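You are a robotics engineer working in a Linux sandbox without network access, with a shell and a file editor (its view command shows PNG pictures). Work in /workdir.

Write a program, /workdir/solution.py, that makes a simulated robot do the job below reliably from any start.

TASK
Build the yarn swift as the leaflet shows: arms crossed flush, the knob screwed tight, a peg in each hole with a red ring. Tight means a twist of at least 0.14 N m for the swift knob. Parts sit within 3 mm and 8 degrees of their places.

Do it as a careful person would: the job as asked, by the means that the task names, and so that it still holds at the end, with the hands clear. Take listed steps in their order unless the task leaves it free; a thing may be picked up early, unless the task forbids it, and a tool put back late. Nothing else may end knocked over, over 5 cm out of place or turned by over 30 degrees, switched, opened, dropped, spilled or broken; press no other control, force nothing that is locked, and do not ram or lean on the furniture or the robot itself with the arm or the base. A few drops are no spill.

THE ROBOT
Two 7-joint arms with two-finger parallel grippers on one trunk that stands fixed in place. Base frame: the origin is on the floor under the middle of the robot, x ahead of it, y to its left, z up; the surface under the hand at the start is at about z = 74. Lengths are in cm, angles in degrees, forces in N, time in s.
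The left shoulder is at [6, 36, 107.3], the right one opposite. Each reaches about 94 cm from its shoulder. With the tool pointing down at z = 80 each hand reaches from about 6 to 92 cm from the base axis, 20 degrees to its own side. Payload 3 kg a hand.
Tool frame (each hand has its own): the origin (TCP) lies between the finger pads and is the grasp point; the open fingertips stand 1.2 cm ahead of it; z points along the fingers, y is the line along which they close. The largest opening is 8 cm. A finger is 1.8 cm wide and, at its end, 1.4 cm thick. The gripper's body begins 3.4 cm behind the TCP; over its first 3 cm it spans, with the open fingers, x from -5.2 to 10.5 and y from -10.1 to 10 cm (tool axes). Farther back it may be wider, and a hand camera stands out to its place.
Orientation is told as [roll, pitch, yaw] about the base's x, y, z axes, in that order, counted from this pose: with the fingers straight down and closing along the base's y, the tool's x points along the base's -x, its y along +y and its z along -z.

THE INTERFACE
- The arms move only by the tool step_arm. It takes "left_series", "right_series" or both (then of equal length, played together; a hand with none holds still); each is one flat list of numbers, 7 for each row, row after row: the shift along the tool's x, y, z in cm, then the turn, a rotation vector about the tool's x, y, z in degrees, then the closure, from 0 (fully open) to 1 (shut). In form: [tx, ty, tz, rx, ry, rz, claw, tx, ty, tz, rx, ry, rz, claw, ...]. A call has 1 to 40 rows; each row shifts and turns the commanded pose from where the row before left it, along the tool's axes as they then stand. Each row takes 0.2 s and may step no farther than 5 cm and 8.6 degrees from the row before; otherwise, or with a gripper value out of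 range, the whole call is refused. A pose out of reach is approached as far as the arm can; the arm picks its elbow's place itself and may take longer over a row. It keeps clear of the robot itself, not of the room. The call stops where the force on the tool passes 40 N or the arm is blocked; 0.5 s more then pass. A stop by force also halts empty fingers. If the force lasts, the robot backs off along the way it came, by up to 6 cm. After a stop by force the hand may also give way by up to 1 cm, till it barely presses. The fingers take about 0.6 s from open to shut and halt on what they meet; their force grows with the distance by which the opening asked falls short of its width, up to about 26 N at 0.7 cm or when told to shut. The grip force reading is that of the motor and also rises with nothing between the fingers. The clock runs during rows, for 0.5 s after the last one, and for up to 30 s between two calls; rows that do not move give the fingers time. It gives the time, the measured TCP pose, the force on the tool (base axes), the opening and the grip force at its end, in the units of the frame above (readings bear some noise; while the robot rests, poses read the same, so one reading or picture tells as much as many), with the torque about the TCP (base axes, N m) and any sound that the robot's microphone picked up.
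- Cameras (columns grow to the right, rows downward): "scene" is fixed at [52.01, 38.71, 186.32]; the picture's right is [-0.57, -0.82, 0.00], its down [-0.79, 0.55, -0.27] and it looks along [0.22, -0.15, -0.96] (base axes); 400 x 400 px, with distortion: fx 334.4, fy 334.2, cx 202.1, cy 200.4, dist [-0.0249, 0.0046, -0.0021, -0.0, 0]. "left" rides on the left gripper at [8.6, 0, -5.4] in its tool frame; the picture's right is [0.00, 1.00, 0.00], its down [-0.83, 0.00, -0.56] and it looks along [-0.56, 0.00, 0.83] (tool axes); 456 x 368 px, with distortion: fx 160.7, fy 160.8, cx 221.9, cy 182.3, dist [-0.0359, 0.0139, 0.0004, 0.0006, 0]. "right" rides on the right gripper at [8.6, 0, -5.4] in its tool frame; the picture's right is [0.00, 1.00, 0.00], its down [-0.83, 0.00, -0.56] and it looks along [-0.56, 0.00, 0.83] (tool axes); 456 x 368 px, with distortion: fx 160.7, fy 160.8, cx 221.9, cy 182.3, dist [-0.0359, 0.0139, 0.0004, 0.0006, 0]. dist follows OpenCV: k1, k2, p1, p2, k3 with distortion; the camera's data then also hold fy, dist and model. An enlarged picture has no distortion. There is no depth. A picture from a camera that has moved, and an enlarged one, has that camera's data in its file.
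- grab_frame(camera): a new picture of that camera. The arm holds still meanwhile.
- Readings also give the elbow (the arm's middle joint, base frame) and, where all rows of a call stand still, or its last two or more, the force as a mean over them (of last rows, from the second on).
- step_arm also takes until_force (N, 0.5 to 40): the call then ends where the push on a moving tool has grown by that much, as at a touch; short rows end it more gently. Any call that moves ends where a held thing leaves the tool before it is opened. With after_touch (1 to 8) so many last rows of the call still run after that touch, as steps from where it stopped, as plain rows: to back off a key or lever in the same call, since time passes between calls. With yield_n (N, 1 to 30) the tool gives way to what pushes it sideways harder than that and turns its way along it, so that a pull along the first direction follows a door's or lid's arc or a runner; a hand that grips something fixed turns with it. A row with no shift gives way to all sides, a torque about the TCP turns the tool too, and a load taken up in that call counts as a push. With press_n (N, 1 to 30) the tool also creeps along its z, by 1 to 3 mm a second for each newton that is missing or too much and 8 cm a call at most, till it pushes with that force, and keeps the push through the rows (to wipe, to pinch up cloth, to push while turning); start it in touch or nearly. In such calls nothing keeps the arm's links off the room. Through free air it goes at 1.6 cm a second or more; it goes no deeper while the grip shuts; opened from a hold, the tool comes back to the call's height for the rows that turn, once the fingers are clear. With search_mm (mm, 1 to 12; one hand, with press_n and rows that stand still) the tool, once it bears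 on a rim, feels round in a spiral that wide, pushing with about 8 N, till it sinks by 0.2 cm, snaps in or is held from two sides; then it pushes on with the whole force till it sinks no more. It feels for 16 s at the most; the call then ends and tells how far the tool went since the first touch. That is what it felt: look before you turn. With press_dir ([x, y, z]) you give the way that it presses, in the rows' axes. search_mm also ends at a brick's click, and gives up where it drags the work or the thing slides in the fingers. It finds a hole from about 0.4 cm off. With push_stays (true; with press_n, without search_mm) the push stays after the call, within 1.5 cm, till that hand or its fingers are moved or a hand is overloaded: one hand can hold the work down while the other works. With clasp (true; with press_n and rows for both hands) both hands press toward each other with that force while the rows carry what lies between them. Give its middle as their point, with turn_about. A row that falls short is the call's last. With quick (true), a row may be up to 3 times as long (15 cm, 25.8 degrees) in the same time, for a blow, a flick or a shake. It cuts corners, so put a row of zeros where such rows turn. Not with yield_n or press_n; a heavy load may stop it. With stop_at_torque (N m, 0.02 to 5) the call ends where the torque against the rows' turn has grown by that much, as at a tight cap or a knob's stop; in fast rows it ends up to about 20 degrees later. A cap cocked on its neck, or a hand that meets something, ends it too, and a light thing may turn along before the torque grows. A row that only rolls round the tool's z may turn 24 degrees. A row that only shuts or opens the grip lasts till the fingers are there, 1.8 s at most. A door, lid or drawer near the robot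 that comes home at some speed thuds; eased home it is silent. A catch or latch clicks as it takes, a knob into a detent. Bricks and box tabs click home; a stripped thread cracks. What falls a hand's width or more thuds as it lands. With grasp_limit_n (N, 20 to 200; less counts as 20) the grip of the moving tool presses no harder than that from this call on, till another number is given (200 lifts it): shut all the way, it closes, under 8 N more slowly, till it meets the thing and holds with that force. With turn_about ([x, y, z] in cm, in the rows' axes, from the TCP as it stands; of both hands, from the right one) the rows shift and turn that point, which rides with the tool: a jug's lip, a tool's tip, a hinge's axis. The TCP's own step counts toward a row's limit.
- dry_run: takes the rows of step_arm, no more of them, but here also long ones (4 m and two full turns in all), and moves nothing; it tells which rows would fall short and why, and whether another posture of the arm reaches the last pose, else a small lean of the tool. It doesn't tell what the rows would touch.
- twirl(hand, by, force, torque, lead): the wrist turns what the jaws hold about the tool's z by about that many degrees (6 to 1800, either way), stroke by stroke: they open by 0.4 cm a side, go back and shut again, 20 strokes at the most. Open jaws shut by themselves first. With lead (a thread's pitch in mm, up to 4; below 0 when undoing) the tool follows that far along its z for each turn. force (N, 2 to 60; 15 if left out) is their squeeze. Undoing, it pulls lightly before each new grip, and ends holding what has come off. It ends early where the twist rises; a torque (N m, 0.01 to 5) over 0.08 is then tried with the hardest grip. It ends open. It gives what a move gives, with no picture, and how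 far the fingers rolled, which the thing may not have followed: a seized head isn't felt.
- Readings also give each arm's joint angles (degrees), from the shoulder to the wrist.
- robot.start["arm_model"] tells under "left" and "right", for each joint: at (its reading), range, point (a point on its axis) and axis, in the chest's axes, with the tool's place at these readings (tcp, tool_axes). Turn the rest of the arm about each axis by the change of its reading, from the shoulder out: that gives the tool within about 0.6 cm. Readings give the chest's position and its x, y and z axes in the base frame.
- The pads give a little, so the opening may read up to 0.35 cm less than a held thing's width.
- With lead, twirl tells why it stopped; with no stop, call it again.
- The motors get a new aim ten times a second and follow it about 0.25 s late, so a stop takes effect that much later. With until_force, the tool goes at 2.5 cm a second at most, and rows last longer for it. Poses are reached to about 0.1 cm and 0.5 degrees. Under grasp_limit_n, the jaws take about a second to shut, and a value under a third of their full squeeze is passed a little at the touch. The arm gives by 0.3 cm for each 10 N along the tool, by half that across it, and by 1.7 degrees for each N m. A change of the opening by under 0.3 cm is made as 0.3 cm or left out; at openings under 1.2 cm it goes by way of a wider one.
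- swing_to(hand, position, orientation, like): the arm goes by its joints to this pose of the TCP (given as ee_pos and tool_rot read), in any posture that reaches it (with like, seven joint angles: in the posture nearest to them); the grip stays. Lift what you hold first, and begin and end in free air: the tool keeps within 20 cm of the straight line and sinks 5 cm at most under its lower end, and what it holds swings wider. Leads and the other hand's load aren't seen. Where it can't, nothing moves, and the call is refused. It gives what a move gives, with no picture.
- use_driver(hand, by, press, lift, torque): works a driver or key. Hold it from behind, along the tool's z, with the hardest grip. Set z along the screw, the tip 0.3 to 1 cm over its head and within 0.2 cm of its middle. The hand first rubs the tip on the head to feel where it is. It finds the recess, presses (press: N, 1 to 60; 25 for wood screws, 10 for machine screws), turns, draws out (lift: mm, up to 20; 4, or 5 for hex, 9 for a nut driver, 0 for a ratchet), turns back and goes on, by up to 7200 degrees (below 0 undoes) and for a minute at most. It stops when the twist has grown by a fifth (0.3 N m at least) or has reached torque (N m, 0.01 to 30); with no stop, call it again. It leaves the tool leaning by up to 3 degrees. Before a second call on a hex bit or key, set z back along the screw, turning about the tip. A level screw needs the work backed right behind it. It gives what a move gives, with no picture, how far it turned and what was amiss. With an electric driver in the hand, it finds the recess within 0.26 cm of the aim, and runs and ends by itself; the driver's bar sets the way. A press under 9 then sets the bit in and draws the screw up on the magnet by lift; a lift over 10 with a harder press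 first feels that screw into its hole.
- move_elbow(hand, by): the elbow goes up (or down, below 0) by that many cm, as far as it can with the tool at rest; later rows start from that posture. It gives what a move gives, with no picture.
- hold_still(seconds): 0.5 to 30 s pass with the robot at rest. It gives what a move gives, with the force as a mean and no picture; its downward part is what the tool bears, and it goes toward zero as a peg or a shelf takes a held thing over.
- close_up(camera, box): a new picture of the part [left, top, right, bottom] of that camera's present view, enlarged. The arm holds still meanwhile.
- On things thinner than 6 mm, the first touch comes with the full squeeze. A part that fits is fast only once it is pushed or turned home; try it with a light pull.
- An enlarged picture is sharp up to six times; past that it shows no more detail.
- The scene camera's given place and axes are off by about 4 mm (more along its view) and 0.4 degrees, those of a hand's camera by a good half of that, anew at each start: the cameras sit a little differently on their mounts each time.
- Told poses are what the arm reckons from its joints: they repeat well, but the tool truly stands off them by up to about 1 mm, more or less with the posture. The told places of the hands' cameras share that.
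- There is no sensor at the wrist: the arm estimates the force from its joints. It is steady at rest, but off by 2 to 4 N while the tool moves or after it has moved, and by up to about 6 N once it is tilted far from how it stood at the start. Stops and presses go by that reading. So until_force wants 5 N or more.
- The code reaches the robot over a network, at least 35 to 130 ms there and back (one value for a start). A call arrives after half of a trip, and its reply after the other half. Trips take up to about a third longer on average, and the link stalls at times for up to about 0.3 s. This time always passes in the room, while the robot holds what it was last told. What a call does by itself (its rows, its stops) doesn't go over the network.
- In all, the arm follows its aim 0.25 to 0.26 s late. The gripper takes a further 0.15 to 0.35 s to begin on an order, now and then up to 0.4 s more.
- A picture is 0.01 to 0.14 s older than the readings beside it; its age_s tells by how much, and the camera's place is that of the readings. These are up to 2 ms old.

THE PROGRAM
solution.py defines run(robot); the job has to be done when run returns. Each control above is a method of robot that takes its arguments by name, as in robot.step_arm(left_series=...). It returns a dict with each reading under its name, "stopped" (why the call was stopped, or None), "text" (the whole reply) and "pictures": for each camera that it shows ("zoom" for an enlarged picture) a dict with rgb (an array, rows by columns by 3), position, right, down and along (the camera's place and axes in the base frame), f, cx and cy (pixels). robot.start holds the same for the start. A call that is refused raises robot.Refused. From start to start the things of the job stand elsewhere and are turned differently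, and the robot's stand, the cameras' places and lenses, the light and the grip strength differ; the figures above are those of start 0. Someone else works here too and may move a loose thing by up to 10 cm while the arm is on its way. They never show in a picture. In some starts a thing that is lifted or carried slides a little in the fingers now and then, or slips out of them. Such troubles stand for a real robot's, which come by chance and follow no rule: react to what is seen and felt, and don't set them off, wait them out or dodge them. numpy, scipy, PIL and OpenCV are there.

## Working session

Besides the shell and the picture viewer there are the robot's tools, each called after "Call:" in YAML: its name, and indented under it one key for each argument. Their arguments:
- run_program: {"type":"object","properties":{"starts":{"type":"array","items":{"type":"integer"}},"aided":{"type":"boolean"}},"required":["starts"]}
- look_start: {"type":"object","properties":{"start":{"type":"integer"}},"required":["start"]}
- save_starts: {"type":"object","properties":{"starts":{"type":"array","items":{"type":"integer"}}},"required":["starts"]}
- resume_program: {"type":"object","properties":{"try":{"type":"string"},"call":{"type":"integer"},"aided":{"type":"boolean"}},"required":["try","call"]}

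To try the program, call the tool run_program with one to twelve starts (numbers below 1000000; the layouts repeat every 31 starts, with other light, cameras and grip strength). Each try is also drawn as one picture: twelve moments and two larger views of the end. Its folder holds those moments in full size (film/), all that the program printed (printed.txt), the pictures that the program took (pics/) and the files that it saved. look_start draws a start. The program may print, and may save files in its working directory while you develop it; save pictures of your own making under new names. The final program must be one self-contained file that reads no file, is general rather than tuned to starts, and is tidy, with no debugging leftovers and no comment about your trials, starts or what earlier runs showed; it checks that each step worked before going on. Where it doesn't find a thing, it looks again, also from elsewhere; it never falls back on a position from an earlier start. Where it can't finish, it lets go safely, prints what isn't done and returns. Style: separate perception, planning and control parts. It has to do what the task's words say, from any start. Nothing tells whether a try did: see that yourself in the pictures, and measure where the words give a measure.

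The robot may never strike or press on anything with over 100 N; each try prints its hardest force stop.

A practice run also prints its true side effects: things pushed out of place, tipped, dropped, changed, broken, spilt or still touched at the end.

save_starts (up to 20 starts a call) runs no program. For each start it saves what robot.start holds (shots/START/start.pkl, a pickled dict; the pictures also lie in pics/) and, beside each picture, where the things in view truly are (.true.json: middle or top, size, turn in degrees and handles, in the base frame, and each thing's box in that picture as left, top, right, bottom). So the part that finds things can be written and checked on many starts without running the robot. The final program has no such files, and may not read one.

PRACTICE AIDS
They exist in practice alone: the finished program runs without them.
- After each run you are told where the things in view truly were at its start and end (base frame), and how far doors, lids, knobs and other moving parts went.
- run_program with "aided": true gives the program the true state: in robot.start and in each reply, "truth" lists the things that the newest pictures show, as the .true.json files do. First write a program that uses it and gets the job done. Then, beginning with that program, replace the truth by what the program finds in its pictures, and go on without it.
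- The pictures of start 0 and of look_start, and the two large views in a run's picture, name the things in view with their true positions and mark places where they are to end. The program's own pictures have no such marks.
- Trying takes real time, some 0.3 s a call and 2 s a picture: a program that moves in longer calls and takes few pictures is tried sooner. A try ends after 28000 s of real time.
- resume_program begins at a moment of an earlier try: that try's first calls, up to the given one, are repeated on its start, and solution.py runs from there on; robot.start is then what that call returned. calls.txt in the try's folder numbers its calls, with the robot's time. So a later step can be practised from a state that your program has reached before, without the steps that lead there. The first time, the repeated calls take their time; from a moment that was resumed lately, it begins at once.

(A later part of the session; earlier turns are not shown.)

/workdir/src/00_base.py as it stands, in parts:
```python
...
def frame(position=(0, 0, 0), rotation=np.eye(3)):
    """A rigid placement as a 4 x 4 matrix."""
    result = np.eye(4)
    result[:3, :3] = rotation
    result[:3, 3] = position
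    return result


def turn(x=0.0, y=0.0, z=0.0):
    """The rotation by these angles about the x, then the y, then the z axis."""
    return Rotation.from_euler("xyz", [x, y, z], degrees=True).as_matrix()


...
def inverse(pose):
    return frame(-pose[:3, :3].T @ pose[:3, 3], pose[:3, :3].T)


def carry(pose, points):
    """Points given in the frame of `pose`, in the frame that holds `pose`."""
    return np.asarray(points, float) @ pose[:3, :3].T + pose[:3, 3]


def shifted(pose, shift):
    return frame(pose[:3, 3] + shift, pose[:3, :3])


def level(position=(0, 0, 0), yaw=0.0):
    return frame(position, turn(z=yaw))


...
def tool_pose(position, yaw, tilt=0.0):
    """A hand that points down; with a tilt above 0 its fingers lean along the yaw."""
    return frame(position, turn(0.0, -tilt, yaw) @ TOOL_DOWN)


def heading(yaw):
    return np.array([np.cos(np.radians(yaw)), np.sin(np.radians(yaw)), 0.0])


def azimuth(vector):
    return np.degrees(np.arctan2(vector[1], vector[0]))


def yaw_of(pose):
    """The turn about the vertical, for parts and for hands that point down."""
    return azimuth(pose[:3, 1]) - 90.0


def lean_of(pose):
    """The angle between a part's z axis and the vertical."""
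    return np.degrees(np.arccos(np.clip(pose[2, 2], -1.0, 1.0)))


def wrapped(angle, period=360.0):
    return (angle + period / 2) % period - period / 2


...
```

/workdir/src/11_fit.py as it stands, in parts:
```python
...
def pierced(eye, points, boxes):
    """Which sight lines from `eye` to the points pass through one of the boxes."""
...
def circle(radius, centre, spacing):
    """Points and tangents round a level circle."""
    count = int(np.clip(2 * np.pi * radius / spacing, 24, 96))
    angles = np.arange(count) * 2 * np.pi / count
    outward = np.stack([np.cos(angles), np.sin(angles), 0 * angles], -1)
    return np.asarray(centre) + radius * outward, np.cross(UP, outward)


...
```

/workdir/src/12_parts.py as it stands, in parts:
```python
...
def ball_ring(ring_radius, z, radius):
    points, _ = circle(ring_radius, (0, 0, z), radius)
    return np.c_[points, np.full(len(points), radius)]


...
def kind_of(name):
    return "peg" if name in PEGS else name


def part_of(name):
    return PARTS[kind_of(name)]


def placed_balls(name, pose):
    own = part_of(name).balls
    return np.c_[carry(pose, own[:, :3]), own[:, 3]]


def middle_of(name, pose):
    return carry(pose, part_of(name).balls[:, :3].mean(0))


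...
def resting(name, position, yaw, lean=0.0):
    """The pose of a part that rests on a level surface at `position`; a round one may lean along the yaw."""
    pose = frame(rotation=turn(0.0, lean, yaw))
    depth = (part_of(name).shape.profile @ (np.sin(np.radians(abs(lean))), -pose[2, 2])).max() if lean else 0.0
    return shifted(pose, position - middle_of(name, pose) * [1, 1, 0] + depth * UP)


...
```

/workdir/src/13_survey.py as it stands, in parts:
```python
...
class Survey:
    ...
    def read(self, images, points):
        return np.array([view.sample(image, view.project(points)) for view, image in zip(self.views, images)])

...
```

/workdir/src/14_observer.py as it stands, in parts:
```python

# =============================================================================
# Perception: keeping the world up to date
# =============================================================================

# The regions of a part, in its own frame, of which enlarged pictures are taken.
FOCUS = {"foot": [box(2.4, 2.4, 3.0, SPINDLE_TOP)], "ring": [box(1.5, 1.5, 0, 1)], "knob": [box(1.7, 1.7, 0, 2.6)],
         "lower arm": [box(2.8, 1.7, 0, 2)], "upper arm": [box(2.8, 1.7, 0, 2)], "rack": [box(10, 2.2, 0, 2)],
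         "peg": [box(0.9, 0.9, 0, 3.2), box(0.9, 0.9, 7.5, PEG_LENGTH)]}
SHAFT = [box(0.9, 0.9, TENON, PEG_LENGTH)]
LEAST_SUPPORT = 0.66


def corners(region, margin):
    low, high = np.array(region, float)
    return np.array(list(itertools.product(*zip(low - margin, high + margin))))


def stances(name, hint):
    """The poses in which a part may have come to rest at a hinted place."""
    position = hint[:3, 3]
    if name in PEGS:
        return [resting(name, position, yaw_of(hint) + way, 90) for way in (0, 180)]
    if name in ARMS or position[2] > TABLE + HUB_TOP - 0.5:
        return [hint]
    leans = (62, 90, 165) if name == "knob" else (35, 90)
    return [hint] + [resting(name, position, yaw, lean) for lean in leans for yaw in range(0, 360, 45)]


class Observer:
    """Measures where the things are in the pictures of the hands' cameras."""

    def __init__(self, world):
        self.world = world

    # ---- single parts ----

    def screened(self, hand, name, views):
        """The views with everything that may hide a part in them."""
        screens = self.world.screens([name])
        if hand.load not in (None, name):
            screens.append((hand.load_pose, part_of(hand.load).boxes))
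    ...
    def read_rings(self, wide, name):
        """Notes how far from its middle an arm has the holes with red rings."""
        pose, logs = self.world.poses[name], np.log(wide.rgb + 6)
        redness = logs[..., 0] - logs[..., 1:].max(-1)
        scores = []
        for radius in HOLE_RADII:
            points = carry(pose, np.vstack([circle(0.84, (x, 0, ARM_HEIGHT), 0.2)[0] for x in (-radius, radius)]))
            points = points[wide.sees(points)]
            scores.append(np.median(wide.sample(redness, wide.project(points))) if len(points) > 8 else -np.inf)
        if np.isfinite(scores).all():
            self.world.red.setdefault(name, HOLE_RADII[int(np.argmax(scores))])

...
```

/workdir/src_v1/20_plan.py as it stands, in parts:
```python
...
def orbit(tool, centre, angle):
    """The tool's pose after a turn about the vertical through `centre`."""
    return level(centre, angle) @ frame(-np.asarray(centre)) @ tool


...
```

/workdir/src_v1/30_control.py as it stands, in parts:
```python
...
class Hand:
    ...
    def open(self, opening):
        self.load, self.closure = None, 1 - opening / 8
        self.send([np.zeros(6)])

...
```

```bash
cd /workdir && python3 - <<'EOF'
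def sub(path, old, new, count=1):
    s=open(path).read(); assert old in s, (path, old[:60]); open(path,'w').write(s.replace(old,new,count))
p='src/14_observer.py'
sub(p,'''"""Notes how far from its middle an arm has the holes with red rings."""''','''"""Notes how red the rings round an arm's inner, middle and outer holes are."""''')
sub(p,'self.world.red.setdefault(name, HOLE_RADII[int(np.argmax(scores))])','self.world.redness[name] += scores')
open('src/20_plan.py','w').write('''

# =============================================================================
# Planning: the hands' shape and reach, and the ways to hold each part
# =============================================================================

SHOULDERS = {"left": np.array([6.0, 36.0, 107.3]), "right": np.array([6.0, -36.0, 107.3])}
WRIST_MIDDLE = {"left": -45.0, "right": 45.0}
WRIST_SPAN = 148.0
SWEEP = float(np.hypot(ARM_LENGTH / 2, ARM_WIDTH / 2))
LOOK_HEIGHT = 6.0
TIPPED = 30.0

# width: across the part where it is held; tips: height of the fingertips over its underside.
Hold = namedtuple("Hold", "width openings tips tilts offsets")
HOLDS = {
    "foot": Hold(0.8, (3.5,), 4.9, range(-30, 31, 5), (0,)),
    "ring": Hold(3.0, (5.0, 4.0), 0.18, range(-32, 33, 4), (0,)),
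    "lower arm": Hold(3.4, (5.6, 4.4), 0.22, range(-28, 17, 4), (0, -2, 2)),
    "upper arm": Hold(3.4, (5.6, 4.4), 0.22, range(-28, 17, 4), (-3.2, 3.2, -3.8, 3.8)),
    "knob": Hold(3.4, (5.4, 4.4), 0.75, range(-32, 33, 4), (0,)),
    "peg": Hold(1.3, (3.4, 2.6), 7.0, range(-20, 21, 4), (0,)),
}
# For a round part that has tipped over: the places along its axis where it may be held,
# and how far the fingertips reach under that axis.
TIPPED_HOLDS = {"ring": ((0.5,), 0.6), "knob": ((1.6,), 0.75), "peg": ((8.0, 6.0, 4.2), 0.6)}

Grasp = namedtuple("Grasp", "hand pose grip opening cost")


def hold_of(name):
    return HOLDS[kind_of(name)]


def tip_depth(tilt):
    """How far the lowest corner of the fingertips is under the TCP."""
    return 1.2 * np.cos(np.radians(tilt)) + 0.7 * np.sin(np.radians(abs(tilt)))


def grip_on(name, tilt=0.0, offset=0.0):
    """Where the tool stands in the frame of an upright part that it holds."""
    return tool_pose((offset, 0, hold_of(name).tips + tip_depth(tilt)), 0, tilt)


def is_tipped(name, pose):
    return name not in ARMS and lean_of(pose) > TIPPED


@functools.lru_cache(maxsize=None)
def hand_boxes(opening):
    """The hand as boxes in its own frame: seven for body, fittings, camera and wrist, then the fingers."""
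    half = opening / 2
    boxes = [box(2.2, 10.2, -10.5, -3.5), box(3.2, 3.2, -11.0, -8.0), [(-5.3, -1.6, -8.3), (-2.2, 1.6, -4.0)],
             [(7.7, -1.4, -8.2), (10.6, 1.4, -4.7)], [(2.2, -0.7, -10.0), (8.0, 0.7, -6.5)],
             box(4.6, 10.0, -16.0, -10.5), box(5.5, 5.5, -26.0, -16.0)]
    for near, far, wide, back, front in ((0.0, 1.45, 0.85, -0.9, 1.2), (0.6, 2.0, 1.05, -2.0, -0.9),
                                         (0.7, 2.7, 1.1, -3.5, -2.0)):
        boxes.append([(-wide, half + near, back), (wide, half + far, front)])
        boxes.append([(-wide, -half - far, back), (wide, -half - near, front)])
    return np.array(boxes)


HAND_BODY = hand_boxes(0)[:7]


def clearance(poses, boxes, spheres):
    """The least distance between the boxes, at any of the poses, and the spheres."""
    least = 10.0
    low, high = boxes[:, 0].min(0), boxes[:, 1].max(0)
    for pose in poses:
        local = (spheres[:, :3] - pose[:3, 3]) @ pose[:3, :3]
        near = ((local > low - 5) & (local < high + 5)).all(-1)
        if near.any():
            outside = np.maximum(np.maximum(boxes[:, 0] - local[near, None], local[near, None] - boxes[:, 1]), 0)
            least = min(least, (np.linalg.norm(outside, axis=-1).min(-1) - spheres[near, 3]).min())
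    return least


def spacing(these, those):
    """The least level distance between two sets of spheres."""
    distances = np.linalg.norm(these[:, None, :2] - those[:, :2], axis=-1) - these[:, None, 3] - those[:, 3]
    return distances.min(initial=50.0)


def lowest(pose, boxes):
    """The height over the table of the lowest corner of the boxes."""
    return pose[2, 3] + (boxes * pose[2, :3]).min(1).sum(-1).min() - TABLE


def spare_reach(hand, tool):
    """How much farther the arm could stretch when the tool stands at this pose."""
    offset, axis = tool[:3, 3] - SHOULDERS[hand], tool[:3, 2]
    outward = offset - (offset @ axis) * axis
    return 71.9 - np.linalg.norm(offset - 20.7 * axis - 8.8 * outward / np.linalg.norm(outward))


def bearing(hand, position):
    return azimuth(np.asarray(position)[:2] - SHOULDERS[hand][:2])


def wrist_turn(hand, tool):
    """The tool's yaw, counted from the middle of what the wrist allows there."""
    return wrapped(yaw_of(tool) - bearing(hand, tool[:3, 3]) - WRIST_MIDDLE[hand])


def wrist_yaw(hand, position, turned):
    return bearing(hand, position) + WRIST_MIDDLE[hand] + turned


def nearest_hand(position):
    return min(HANDS, key=lambda hand: gap(position, SHOULDERS[hand]))


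def within_reach(hand, position, limit):
    """The position, drawn toward the shoulder till it is no farther away than the limit."""
    excess = max(gap(position, SHOULDERS[hand]) - limit, 0.0)
    return np.asarray(position, float) - excess * heading(bearing(hand, position))


def eased(steps):
    """The shares of a way after each of about this many steps, with shorter ones at both ends."""
    count = int(np.ceil(steps + 2)) if steps > 0.5 else 1
    speeds = np.minimum(np.minimum(np.arange(1, count + 1), np.arange(count, 0, -1)), 3)
    return np.cumsum(speeds) / speeds.sum()


def glide_path(hand, start, goal, step, swing):
    """Poses along a straight line, turning the way that the wrist allows."""
    yaws = [wrist_yaw(hand, p[:3, 3], wrist_turn(hand, p)) for p in (start, goal)]
    leans = [turn(z=-yaw) @ p[:3, :3] for yaw, p in zip(yaws, (start, goal))]
    bend = Rotation.from_matrix(leans[0].T @ leans[1]).as_rotvec()
    shift = goal[:3, 3] - start[:3, 3]
    steps = max(np.linalg.norm(shift) / step, (abs(yaws[1] - yaws[0]) + np.degrees(np.linalg.norm(bend))) / swing)
    return [frame(start[:3, 3] + share * shift,
                  turn(z=yaws[0] + share * (yaws[1] - yaws[0])) @ leans[0]
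                  @ Rotation.from_rotvec(share * bend).as_matrix())
            for share in eased(steps)]


def slide_path(pose, shift, angle, step):
    """The motions by which an arm is shifted and turned about its middle, `step` cm apart at its ends."""
    steps = (np.linalg.norm(shift) + np.radians(abs(angle)) * SWEEP) / step
    return [shifted(orbit(pose[:3, 3], share * angle), share * shift) for share in eased(steps)]


def upright_grips(name, pose, toward, tilts):
    """Ways to grip an upright part, as (cost, the part turned to suit the hand, grip)."""
    hold = hold_of(name)
    spins = (0, 180) if name in ARMS else toward - yaw_of(pose) + np.arange(-180, 180, 7.5)
    grips = [(abs(tilt) / 8 + abs(offset) - min(np.abs(hold.offsets)), grip_on(name, tilt, offset))
             for tilt in tilts or hold.tilts for offset in hold.offsets]
    for turned in (pose @ level(yaw=spin) for spin in spins):
        awkward = abs(wrapped(yaw_of(turned) - toward)) / 90
        yield from ((cost + awkward, turned, grip) for cost, grip in grips)


def tipped_grips(name, pose, toward):
    """Ways to grip a round part that has tipped over, across its axis."""
    (stations, dip), axis = TIPPED_HOLDS[kind_of(name)], pose[:3, 2]
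    for yaw in azimuth(axis) + np.arange(0, 360, 180 if lean_of(pose) < 155 else 30):
        along = np.cross(heading(yaw + 90), axis)
        along /= np.linalg.norm(along)
        turned = frame(pose[:3, 3], np.c_[along, np.cross(axis, along), axis])
        for tilt, station in itertools.product(range(-48, 29, 4), stations):
            grip = inverse(turned) @ tool_pose(carry(pose, station * UP) + (tip_depth(tilt) - dip) * UP, yaw, tilt)
            if clearance([grip], HAND_BODY, part_of(name).balls) > 0.2:
                yield abs(tilt) / 24 + abs(wrapped(yaw - toward)) / 180, turned, grip


def least_lean(name, grip):
    """The smallest lean at which the hand can bring a held part down on the table; None if there is none."""
    for lean in (-90, 90) if name in PEGS else (0,) if name in ARMS else sorted(range(-104, 105, 4), key=abs):
        tool = resting(name, TABLE * UP, 0, lean) @ grip
        if lowest(tool, HAND_BODY) > 0.7 and tool[2, 2] < -0.5:
            return lean
    return None


# =============================================================================
# Planning: what is where
# =============================================================================

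Hole = namedtuple("Hole", "arm offset position")


class World:
    """Where the things are, which of them are on the swift, and where lost ones were last seen."""

    def __init__(self):
        self.poses, self.mounted, self.lost = {}, [], {}
        self.redness = {name: np.zeros(len(HOLE_RADII)) for name in ARMS}
        self.axis = np.zeros(3)
        self.backdrop = np.zeros((0, 4))
        self.inset = np.zeros(GRID.shape[:2])

    def move(self, name, pose):
        """Notes a new pose; the swift goes along with its foot, and the cross with its arms."""
        change = np.eye(4)
        if name == "foot":
            change, self.axis = frame(pose[:3, 3] - self.axis), pose[:3, 3]
        elif name in ARMS and name in self.mounted:
            change = orbit(self.axis, yaw_of(pose) - yaw_of(self.poses[name]))
        for other in self.mounted:
            self.poses[other] = change @ self.poses[other]
        self.poses[name] = pose
        self.lost.pop(name, None)

    def slide(self, name, motion):
        """Notes that an arm was slid; one on the spindle takes the swift along."""
        goal = motion @ self.poses[name]
        if name in self.mounted:
            self.move("foot", shifted(self.poses["foot"], goal[:3, 3] - self.poses[name][:3, 3]))
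        self.move(name, goal)

    def mount(self, name, pose):
        self.move(name, pose)
        self.mounted.append(name)

    def take(self, name):
        """Notes that a part has left its place, and returns that."""
        self.mounted = [other for other in self.mounted if other != name]
        return self.poses.pop(name)

    def forget(self, name):
        """Notes that a thing has to be searched for; the ring and the arms can't leave the spindle."""
        if name in self.poses and (name not in self.mounted or name == "knob" or name in PEGS):
            self.lost[name] = self.take(name)

    def supposing(self, change):
        """A copy of the world, after `change` has been made to it."""
        world = copy.copy(self)
        world.poses, world.lost = dict(self.poses), dict(self.lost)
        change(world)
        return world

    def missing(self):
        return [name for name in ("foot", *ARMS, "rack", *PEGS, "ring", "knob") if name not in self.poses]

    def loose(self, names):
        return [name for name in names if name in self.poses and name not in self.mounted]

    def riding(self, name):
        """The things that move when this one is slid."""
        return self.mounted + ["foot"] if name in self.mounted else [name]

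    def seated(self, name):
        """Whether a part is down on the spindle; the knob only has to be on its thread."""
        position = self.poses[name][:3, 3]
        excess = position[2] - TABLE - SEAT[name]
        return gap(position, self.axis) < 0.5 and -0.5 < excess < (1.4 if name == "knob" else 0.5)

    def spindle_hints(self, name):
        """The place on the spindle of a part that was lost right over it."""
        if name in SEAT and name in self.lost and gap(self.lost[name][:3, 3], self.axis) < 1.5:
            return [level(self.axis + (SEAT[name] + 0.5) * UP, yaw_of(self.lost[name]))]
        return []

    def spheres(self, without=()):
        return np.vstack([self.backdrop] + [placed_balls(name, pose) for name, pose in self.poses.items()
                                            if name not in without])

    def screens(self, without=()):
        return [(pose, part_of(name).boxes) for name, pose in self.poses.items() if name not in without]

    def edge_distance(self, position):
        """How far inside the table's edge a position lies."""
        cell = np.round((np.asarray(position)[:2] - GRID[0, 0]) / CELL).astype(int)
        return self.inset[tuple(np.clip(cell, 0, np.array(self.inset.shape) - 1))]

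    def peg_at(self, position):
        return any(np.linalg.norm(pose[:3, 3] - position) < 2 and not is_tipped(name, pose)
                   for name, pose in self.poses.items() if name in PEGS)

    def hole(self, arm, offset):
        """A hole of an arm, with the position of a peg that is seated in it."""
        return Hole(arm, offset, carry(self.poses[arm], (offset, 0, ARM_HEIGHT - TENON)))

    def empty_holes(self):
        """The holes with red rings that have no peg yet."""
        holes = [self.hole(arm, way * HOLE_RADII[self.redness[arm].argmax()]) for arm in ARMS for way in (-1, 1)]
        return [hole for hole in holes if not self.peg_at(hole.position)]

    def rack_holes(self):
        """The positions in the rack where a further peg could stand."""
        positions = carry(self.poses["rack"], [(x, 0, RACK_HEIGHT - TENON) for x in RACK_HOLES])
        return [position for position in positions if not self.peg_at(position)]


# =============================================================================
# Planning: grasps, places and routes
# =============================================================================

Slide = namedtuple("Slide", "arm shift angle")
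Push = namedtuple("Push", "cost start shift")
SPOTS = [np.array([x, y, TABLE]) for x in np.arange(56, 84, 2.5) for y in np.arange(-45, 70, 2.5)]


def cost_of(grasp):
    return grasp.cost if grasp else np.inf


class Planner:
    """Chooses sites, grasps and routes that keep clear of everything in the world.

    The methods named pick_... plan a grasp for one purpose; they return None where there is none.
    """

    def __init__(self, world):
        self.world = world

    def supposing(self, name, pose):
        return Planner(self.world.supposing(lambda world: world.move(name, pose)))

    # ---- single poses ----

    def obstacles(self, name, position):
        """What the hand has to clear when it works on a part at this position."""
        if position[2] < TABLE + HUB_TOP - 0.5:
            return self.world.spheres([name] + ["ring"] * (name == "foot" and "ring" in self.world.mounted))
        under = ["foot", "ring"] + list(ARMS) * (name not in ARMS)
        return self.world.spheres([name] + [other for other in under if other in self.world.mounted + ["foot"]])

    @staticmethod
    def strain(hand, tool, opening, spheres):
        """What it costs to go straight down to this pose; infinite if it can't be done."""
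        spare = min(spare_reach(hand, tool), spare_reach(hand, shifted(tool, LOOK_HEIGHT * UP)))
        if spare < 0.5 or abs(wrist_turn(hand, tool)) > WRIST_SPAN or lowest(tool, HAND_BODY) < 0.7:
            return np.inf
        room = clearance([shifted(tool, rise * UP) for rise in (0, 1.5, 3, LOOK_HEIGHT)], hand_boxes(opening), spheres)
        return np.inf if room < 0.25 else 3 * max(1.2 - room, 0) + 1.5 * max(2.0 - spare, 0)

    def pick(self, name, hands=HANDS, then=lambda hand, grip: 0.0, tilts=None, limit=np.inf, extra=()):
        """The best grasp on a part, counting what `then` says it costs to go on with it."""
        pose, options = self.world.poses[name], []
        for hand in hands:
            toward, distance = bearing(hand, pose[:3, 3]), gap(pose[:3, 3], SHOULDERS[hand])
            grips = tipped_grips(name, pose, toward) if is_tipped(name, pose) else upright_grips(name, pose, toward, tilts)
            options += [(cost + distance / 40, hand, turned, grip) for cost, turned, grip in grips if distance < 100]
        spheres = np.vstack([self.obstacles(name, pose[:3, 3]), *extra])
        best, onward = None, {}
        for cost, hand, turned, grip in sorted(options, key=lambda option: option[0]):
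            key = (hand, grip.round(2).tobytes())
            if cost > limit:
                break
            for narrower, opening in enumerate(hold_of(name).openings):
                total = cost + 0.7 * narrower
                if total + onward.get(key, 0.0) < limit:
                    total += self.strain(hand, turned @ grip, opening, spheres)
                    if total < limit and key not in onward:
                        onward[key] = then(hand, grip)
                    if total + onward.get(key, 0.0) < limit:
                        limit = total + onward[key]
                        best = Grasp(hand, turned, grip, opening, limit)
        return best

    def place(self, name, hand, grip, position, yaws=None, liked=None, lean=0.0):
        """The best pose for a held part that is to rest at a position, as (cost, pose)."""
        toward = bearing(hand, position)
        yaws = toward + np.arange(-180, 180, 15) if yaws is None else yaws
        liked = toward if liked is None else liked
        spheres, best = self.obstacles(name, position), (np.inf, None)
        for yaw in sorted(yaws, key=lambda y: abs(wrapped(y - liked))):
            cost, pose = abs(wrapped(yaw - liked)) / 90, resting(name, position, yaw, lean)
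            if cost > best[0]:
                break
            cost += self.strain(hand, pose @ grip, hold_of(name).openings[-1], spheres)
            if cost < best[0]:
                best = (cost, pose)
        return best

    # ---- the spindle, the holes and the rack ----

    def seat(self, name, hand, grip):
        """The best pose for a held part in its seat on the spindle, as (cost, pose)."""
        position = self.world.axis + SEAT[name] * UP
        if name == "upper arm":
            return self.place(name, hand, grip, position, yaw_of(self.world.poses["lower arm"]) + np.array([90, 270]))
        if name == "lower arm":
            yaws = bearing(hand, position) + np.arange(-180, 180, 15)
            return self.place(name, hand, grip, position, [yaw for yaw in yaws if self.leaves_room(yaw)] or yaws,
                              wrist_yaw(hand, position, 0))
        if name == "knob":
            return self.place(name, hand, grip, position, liked=wrist_yaw(hand, position, 120))
        return self.place(name, hand, grip, position)

    def leaves_room(self, yaw):
        """Whether the upper arm can still be lifted when the lower one is mounted at this yaw."""
        if "upper arm" not in self.world.poses:
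            return True
        upper = self.world.poses["upper arm"]
        local = np.abs(carry(inverse(upper), placed_balls("lower arm", level(self.world.axis, yaw))[:, :3]))
        return not any(((local[:, 0] < x) & (local[:, 1] < y)).any() for x, y in ((20.5, 4.7), (13.5, 5.5), (7, 13)))

    def pick_for_seat(self, name, hands=HANDS, extra=()):
        if not self.can_lift(name):
            return None
        return self.pick(name, hands, lambda hand, grip: self.seat(name, hand, grip)[0],
                         (0,) if name == "knob" else None, extra=extra)

    def can_lift(self, name):
        """Whether nothing is over a part; one that is on the spindle slides up it."""
        pose = self.world.poses[name]
        spheres = self.world.spheres([name, "foot", "ring"])
        spheres = spheres[spheres[:, 2] > middle_of(name, pose)[2] + 1.2]
        return name in PEGS and not is_tipped(name, pose) or spacing(placed_balls(name, pose), spheres) > 0

    def best_hole(self, name, hand, grip):
        """The empty hole that suits a held peg best, as (cost, hole, pose).

        The fingers close along the arm: that way the camera judges the peg's place
        best, and what it misjudges the other way the cross makes up by turning.
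        """
        world, options = self.world, []
        for hole, askew in itertools.product(world.empty_holes(), (0, -20, 20)):
            yaws = yaw_of(world.poses[hole.arm]) + askew + np.array([90, 270])
            cost, pose = self.place(name, hand, grip, hole.position, yaws)
            cost += abs(askew) / 10 + 0.6 * max(9 - world.edge_distance(hole.position), 0)
            options.append((cost + gap(hole.position, world.poses["rack"][:3, 3]) / 20, hole, pose))
        return min(options, key=lambda option: option[0])

    def pick_for_hole(self, name, hands=HANDS):
        return self.pick(name, hands, lambda hand, grip: self.best_hole(name, hand, grip)[0])

    def rack_place(self, name, hand, grip):
        """The best pose in the rack for a held peg, as (cost, pose)."""
        return min([(np.inf, None)] + [self.place(name, hand, grip, position) for position in self.world.rack_holes()],
                   key=lambda option: option[0])

    def pick_for_rack(self, name, hands=HANDS):
        if not self.can_lift(name):
            return None
        return self.pick(name, hands, lambda hand, grip: self.rack_place(name, hand, grip)[0])

    # ---- the building site ----

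    def sweep_room(self, position):
        """How far the cross stays from tall things when it turns about this position."""
        spheres = self.world.spheres(self.world.mounted + ["foot"])
        tall = (spheres[:, 2] + spheres[:, 3] > TABLE + 4) & (spheres[:, 2] - spheres[:, 3] < TABLE + 8)
        return spacing(np.r_[position, SWEEP][None], spheres[tall])

    def site_cost(self, position):
        """How well a position suits the foot; infinite where the swift can't be built."""
        world, room = self.world, self.sweep_room(position)
        if room < 0.7 or world.edge_distance(position) < 7.5:
            return np.inf
        cost = 0.6 * max(3 - room, 0) + 0.5 * max(9.5 - world.edge_distance(position), 0)
        for name in world.loose(("rack", *SEAT)):
            spot = world.poses[name][:3, 3]
            reach = gap(position, SHOULDERS[nearest_hand(spot)])
            beside = spacing(np.r_[position, BASE_RADIUS][None], placed_balls(name, world.poses[name]))
            if name in ARMS:
                if reach > 77.5 or beside < 0.7 or gap(spot, position) < 12.5:
                    return np.inf
                cost += 0.15 * max(reach - 72, 0) + 0.3 * max(2.5 - beside, 0)
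            elif name == "rack":
                if reach > 86 or beside < 1:
                    return np.inf
                cost += 0.15 * max(reach - 69, 0)
            else:
                cost += 3.0 * (beside < 2) + 1.5 * (reach > 77.5 or name == "knob" and gap(spot, position) < 23)
        return cost

    def site(self):
        """The best position for the foot; it stays where it is if that is nearly as good."""
        here = self.world.axis
        options = [(self.site_cost(here) - 2.5, here)]
        for x, y in itertools.product(np.arange(56, 86, 1.0), np.arange(-16, 44, 1.0)):
            position = np.array([x, y, TABLE])
            options.append((self.site_cost(position) + 0.02 * gap(position, here), position))
        cost, position = min(options, key=lambda option: option[0])
        return position if cost < np.inf else None

    def pick_for_site(self, name, hands=HANDS):
        site = self.site()
        return self.pick(name, hands, lambda hand, grip: self.place(name, hand, grip, site)[0])

    def mountable(self, name):
        """Whether a small part can be taken from where it lies to the spindle when its turn comes."""
        cross = np.vstack([ball_ring(radius, 6.0, 1.2) for radius in np.arange(2.0, 17, 1.8)])
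        return self.pick_for_seat(name, extra=[cross + np.r_[self.world.axis, 0]] * (name == "knob")) is not None

    # ---- spots to set things aside ----

    def spots(self, name, near, tipped):
        """Free poses on the table from which a part is easy to take on, the nearest first."""
        world = self.world
        site = world.axis if world.mounted or "foot" not in world.poses else self.site()
        site = world.axis if site is None else site
        spheres = np.vstack([world.spheres([name]), np.r_[site, BASE_RADIUS if name in ARMS else SWEEP - 3]])
        for position in sorted(SPOTS, key=lambda position: gap(position, near)):
            hands = [hand for hand in HANDS if gap(position, SHOULDERS[hand]) < (72 if tipped else 76)
                     and (tipped or gap(site, SHOULDERS[hand]) < 78)]
            if hands and world.edge_distance(position) > (8 if tipped else 5):
                toward = bearing(hands[0], position)
                for yaw in toward + np.array((180, 135, 225) if tipped else (0, -30, 30) if name in ARMS else (0,)):
                    pose = resting(name, position, yaw, 90 * tipped)
                    if spacing(placed_balls(name, pose), spheres) > (2.5 if name in ARMS else 5):
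                        planner = self.supposing(name, pose)
                        if planner.pick_for_rack(name, hands) if name in PEGS else planner.pick(name, hands, limit=4.5):
                            yield pose

    def spot_finder(self, name, near):
        """A function that tells, for a hand and its grip, where to set a part aside, as (cost, pose)."""
        @functools.lru_cache(maxsize=None)
        def spots(tipped):
            return list(itertools.islice(self.spots(name, near, tipped), 12))

        def find(hand, grip):
            lean = least_lean(name, grip)
            tipped = lean is not None and abs(lean) > TIPPED - 6
            for spot in () if lean is None else spots(tipped):
                yaws = yaw_of(spot) + np.array([180 * (lean < 0)] if tipped else [0, 180])
                position = np.r_[middle_of(name, spot)[:2], TABLE]
                cost, pose = self.place(name, hand, grip, position, yaws if tipped or name in ARMS else None, lean=lean)
                if pose is not None:
                    return cost + 6 * tipped + abs(lean) / 20, pose
            return np.inf, None
        return find

    def pick_for_spot(self, name, hands=HANDS):
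        find = self.spot_finder(name, self.world.poses[name][:3, 3])
        return self.pick(name, hands, lambda hand, grip: find(hand, grip)[0]) if self.can_lift(name) else None

    def pick_plainly(self, name, hands=HANDS):
        return self.pick(name, hands, limit=6.0) if self.can_lift(name) else None

    # ---- making way: sliding an arm, which on the spindle turns the cross or hauls the swift ----

    def pick_for_slide(self, name, hands, slide):
        world, pose, opening = self.world, self.world.poses[name], hold_of(name).openings[-1]
        motions = slide_path(pose, slide.shift, slide.angle, 5.0)
        near, still = self.obstacles(name, pose[:3, 3]), world.spheres(world.riding(name))
        grasps = []
        for hand, spin, offset in itertools.product(hands, (0, 180), np.r_[-15.5:-4:2.7, 4.7:16:2.7]):
            turned, grip = pose @ level(yaw=spin), grip_on(name, 0, offset)
            cost = self.strain(hand, turned @ grip, opening, near) + abs(abs(offset) - 10) / 10
            for motion in motions if cost < np.inf else ():
                cost += self.strain(hand, motion @ turned @ grip, opening, still) / len(motions)
            if cost < np.inf:
                grasps.append(Grasp(hand, turned, grip, opening, cost + gap(pose[:3, 3], SHOULDERS[hand]) / 40))
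        return min(grasps, key=cost_of, default=None)

    def after(self, slide):
        motion = slide_path(self.world.poses[slide.arm], slide.shift, slide.angle, 50.0)[-1]
        return Planner(self.world.supposing(lambda world: world.slide(slide.arm, motion)))

    def slides_freely(self, slide):
        """Whether what is slid stays on the table and comes no closer to anything that it is next to."""
        world, pose = self.world, self.world.poses[slide.arm]
        on_spindle, others = slide.arm in world.mounted, world.spheres(world.riding(slide.arm))
        name = "foot" if on_spindle else slide.arm
        others = others[others[:, 2] - others[:, 3] < TABLE + 3]
        least = min(spacing(placed_balls(name, world.poses[name]), others) - 0.1, 0.8)
        for motion in slide_path(pose, slide.shift, slide.angle, 3.0):
            moved = motion @ world.poses[name]
            if (spacing(placed_balls(name, moved), others) < least
                    or world.edge_distance(moved[:3, 3]) < min(7.5, world.edge_distance(pose[:3, 3]))
                    or on_spindle and self.sweep_room(moved[:3, 3]) < 0.7):
                return False
        return True

    def spin_for(self, name, purpose):
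        """A turn of the cross that makes a grasp possible or much better; None if there is none."""
        arms = [arm for arm in ARMS if arm in self.world.mounted]
        best, limit = None, cost_of(purpose(self, name)) - 2.0
        for angle in sorted(range(-165, 181, 15), key=abs)[1:] if arms and limit > 3 else ():
            cost = cost_of(purpose(self.after(Slide(arms[0], 0 * UP, angle)), name)) + abs(angle) / 120
            if cost < limit:
                slides = (Slide(arm, 0 * UP, np.clip(angle, -most, most)) for most in (180, 90, 45) for arm in arms)
                slide = next((slide for slide in slides if self.pick_for_slide(slide.arm, HANDS, slide)), None)
                if slide:
                    best, limit = slide, cost
        return best

    def slide_for(self, name, purpose):
        """The shortest slide, of the part if it is an arm and else of the swift, that makes a grasp possible."""
        arms = [name] if name in ARMS else [arm for arm in ARMS if arm in self.world.mounted]
        for length in (5, 9, 13, 17, 21):
            options = []
            for arm, yaw, angle in itertools.product(arms, range(0, 360, 30), (0, -30, 30)):
                slide = Slide(arm, length * heading(yaw), angle)
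                if self.slides_freely(slide):
                    cost = cost_of(purpose(self.after(slide), name)) + abs(angle) / 60
                    if cost < np.inf:
                        options.append((cost + cost_of(self.pick_for_slide(arm, HANDS, slide)), slide))
            cost, slide = min(options, key=lambda option: option[0], default=(np.inf, None))
            if cost < np.inf:
                return slide
        return None

    # ---- making way: raking a small part with a peg ----

    def exits(self, name):
        """Straight ways, as (length, yaw), along which a part can be pushed to where a hand can take it."""
        pose, spheres = self.world.poses[name], self.world.spheres([name])
        own, height = placed_balls(name, pose), middle_of(name, pose)[2]
        spheres = spheres[np.abs(spheres[:, 2] - height) < 1.6]
        least, ways, found = min(spacing(own, spheres) - 0.1, 0.5), list(range(0, 360, 15)), []
        for length in np.arange(2.0, 25.0, 2.0):
            for yaw in list(ways) if len(found) < 8 else ():
                moved = shifted(pose, length * heading(yaw))
                if spacing(placed_balls(name, moved), spheres) < least or self.world.edge_distance(moved[:3, 3]) < 5:
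                    ways.remove(yaw)
                elif self.supposing(name, moved).pick_plainly(name):
                    ways.remove(yaw)
                    found.append((length, yaw))
        return found

    def push(self, name, exits, peg, hand, grip):
        """The best next push on a part with a held peg, which may lean to reach farther."""
        pose, boxes, best = self.world.poses[name], part_of(peg).boxes, Push(np.inf, None, None)
        middle, own = middle_of(name, pose), placed_balls(name, pose)
        floor = TABLE + BASE_TOP * (gap(middle, self.world.axis) < BASE_RADIUS and middle[2] > TABLE + BASE_TOP)
        spheres, others = self.world.spheres([peg]), self.world.spheres([peg, name])
        for (length, way), lean, turned in itertools.product(exits, (0, -15, 15, -30, 30, -42), range(-180, 180, 30)):
            cost = length / 3 + abs(lean) / 15 + abs(turned) / 120
            if cost >= best.cost:
                continue
            start = resting(peg, (floor + 0.3) * UP, bearing(hand, middle) + turned, lean)
            start = shifted(start, middle - carry(start, (middle[2] - start[2, 3]) / start[2, 2] * UP))
            while clearance([start], boxes, own) < 0.4:
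                start = shifted(start, -0.2 * heading(way))
            shift = min(length + 2.0, 5.0) * heading(way)
            stages = [shifted(start, change) for change in (6 * UP, 3 * UP, 0 * UP, shift / 2, shift)]
            cost += max(self.strain(hand, stage @ grip, hold_of(peg).width, spheres) for stage in stages[2::2])
            if cost < best.cost and clearance(stages, boxes, others) > 0.2:
                best = Push(cost, start, shift)
        return best

    def pick_for_rake(self, peg, hands, name, exits):
        return self.pick(peg, hands, lambda hand, grip: self.push(name, exits, peg, hand, grip).cost)

    # ---- looking, and getting about ----

    def viewpoints(self, hand, mount, position, height, count):
        """Poses of the tool from which its camera has a free view of a position, from different sides."""
        spheres, options, chosen = self.world.spheres(), [], []
        probes = np.vstack([position + 0.5 * UP, circle(1.5, position + 0.5 * UP, 1.0)[0]])
        screens = self.world.screens([name for name, pose in self.world.poses.items()
                                      if np.linalg.norm(pose[:3, 3] - position) < 2 or name == "foot"])
        for turned, rise in itertools.product(range(-135, 136, 15), (0, 4, 8, 12)):
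            yaw = wrist_yaw(hand, position, turned)
            tool = tool_pose(within_reach(hand, position - 2 * heading(yaw) + (height + rise) * UP, 73), yaw)
            camera = tool @ mount
            x, y, z = carry(inverse(camera), position)
            if max(abs(x), abs(y)) < 0.7 * z and clearance([tool], hand_boxes(8), spheres) > 2:
                hidden = sum(pierced(carry(inverse(pose), camera[:3, 3]), carry(inverse(pose), probes), boxes).mean()
                             for pose, boxes in screens)
                options.append((4 * hidden + z / 8, yaw, tool))
        while options and len(chosen) < count:
            chosen.append(min(options, key=lambda option: option[0] + sum(
                3 * max(1 - abs(wrapped(option[1] - other[1])) / 90, 0) for other in chosen)))
        return [tool for _, _, tool in sorted(chosen, key=lambda option: option[1])]

    def route(self, hand, start, goal, opening, load=None):
        """Poses to glide through: straight up, across as low as is clear, and straight down."""
        name, held = load or (None, None)
        spheres, boxes = self.world.spheres([name]), hand_boxes(opening)
        headroom = 18.0 if "foot" in self.world.lost else 6.0 if self.world.lost else 0.8

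        def clear(a, b, margin):
            path = [a] + glide_path(hand, a, b, 2.0, 6.0)
            bodies = [(path, boxes)] + ([([p @ held for p in path], part_of(name).boxes)] if name else [])
            return min(spare_reach(hand, p) for p in path) > 0.2 and all(
                min(lowest(p, shape) for p in poses) > headroom and clearance(poses, shape, spheres) > margin
                for poses, shape in bodies)

        floor = min(start[2, 3], goal[2, 3])
        for margin, height in itertools.product((1.3, 0.5), np.arange(floor, max(floor + 1, TABLE + 36), 2.0)):
            a, b = (shifted(p, max(height - p[2, 3], 0) * UP) for p in (start, goal))
            inner = [frame(within_reach(hand, p[:3, 3], 62), p[:3, :3]) for p in (a, b)]
            for via in ([], inner[:1], inner[1:], inner):
                poses = [a] + via + [b]
                if all(clear(p, q, margin) for p, q in zip(poses, poses[1:])):
                    return poses + [goal]
        return None
''')
EOF
```

```text
(no output)
```

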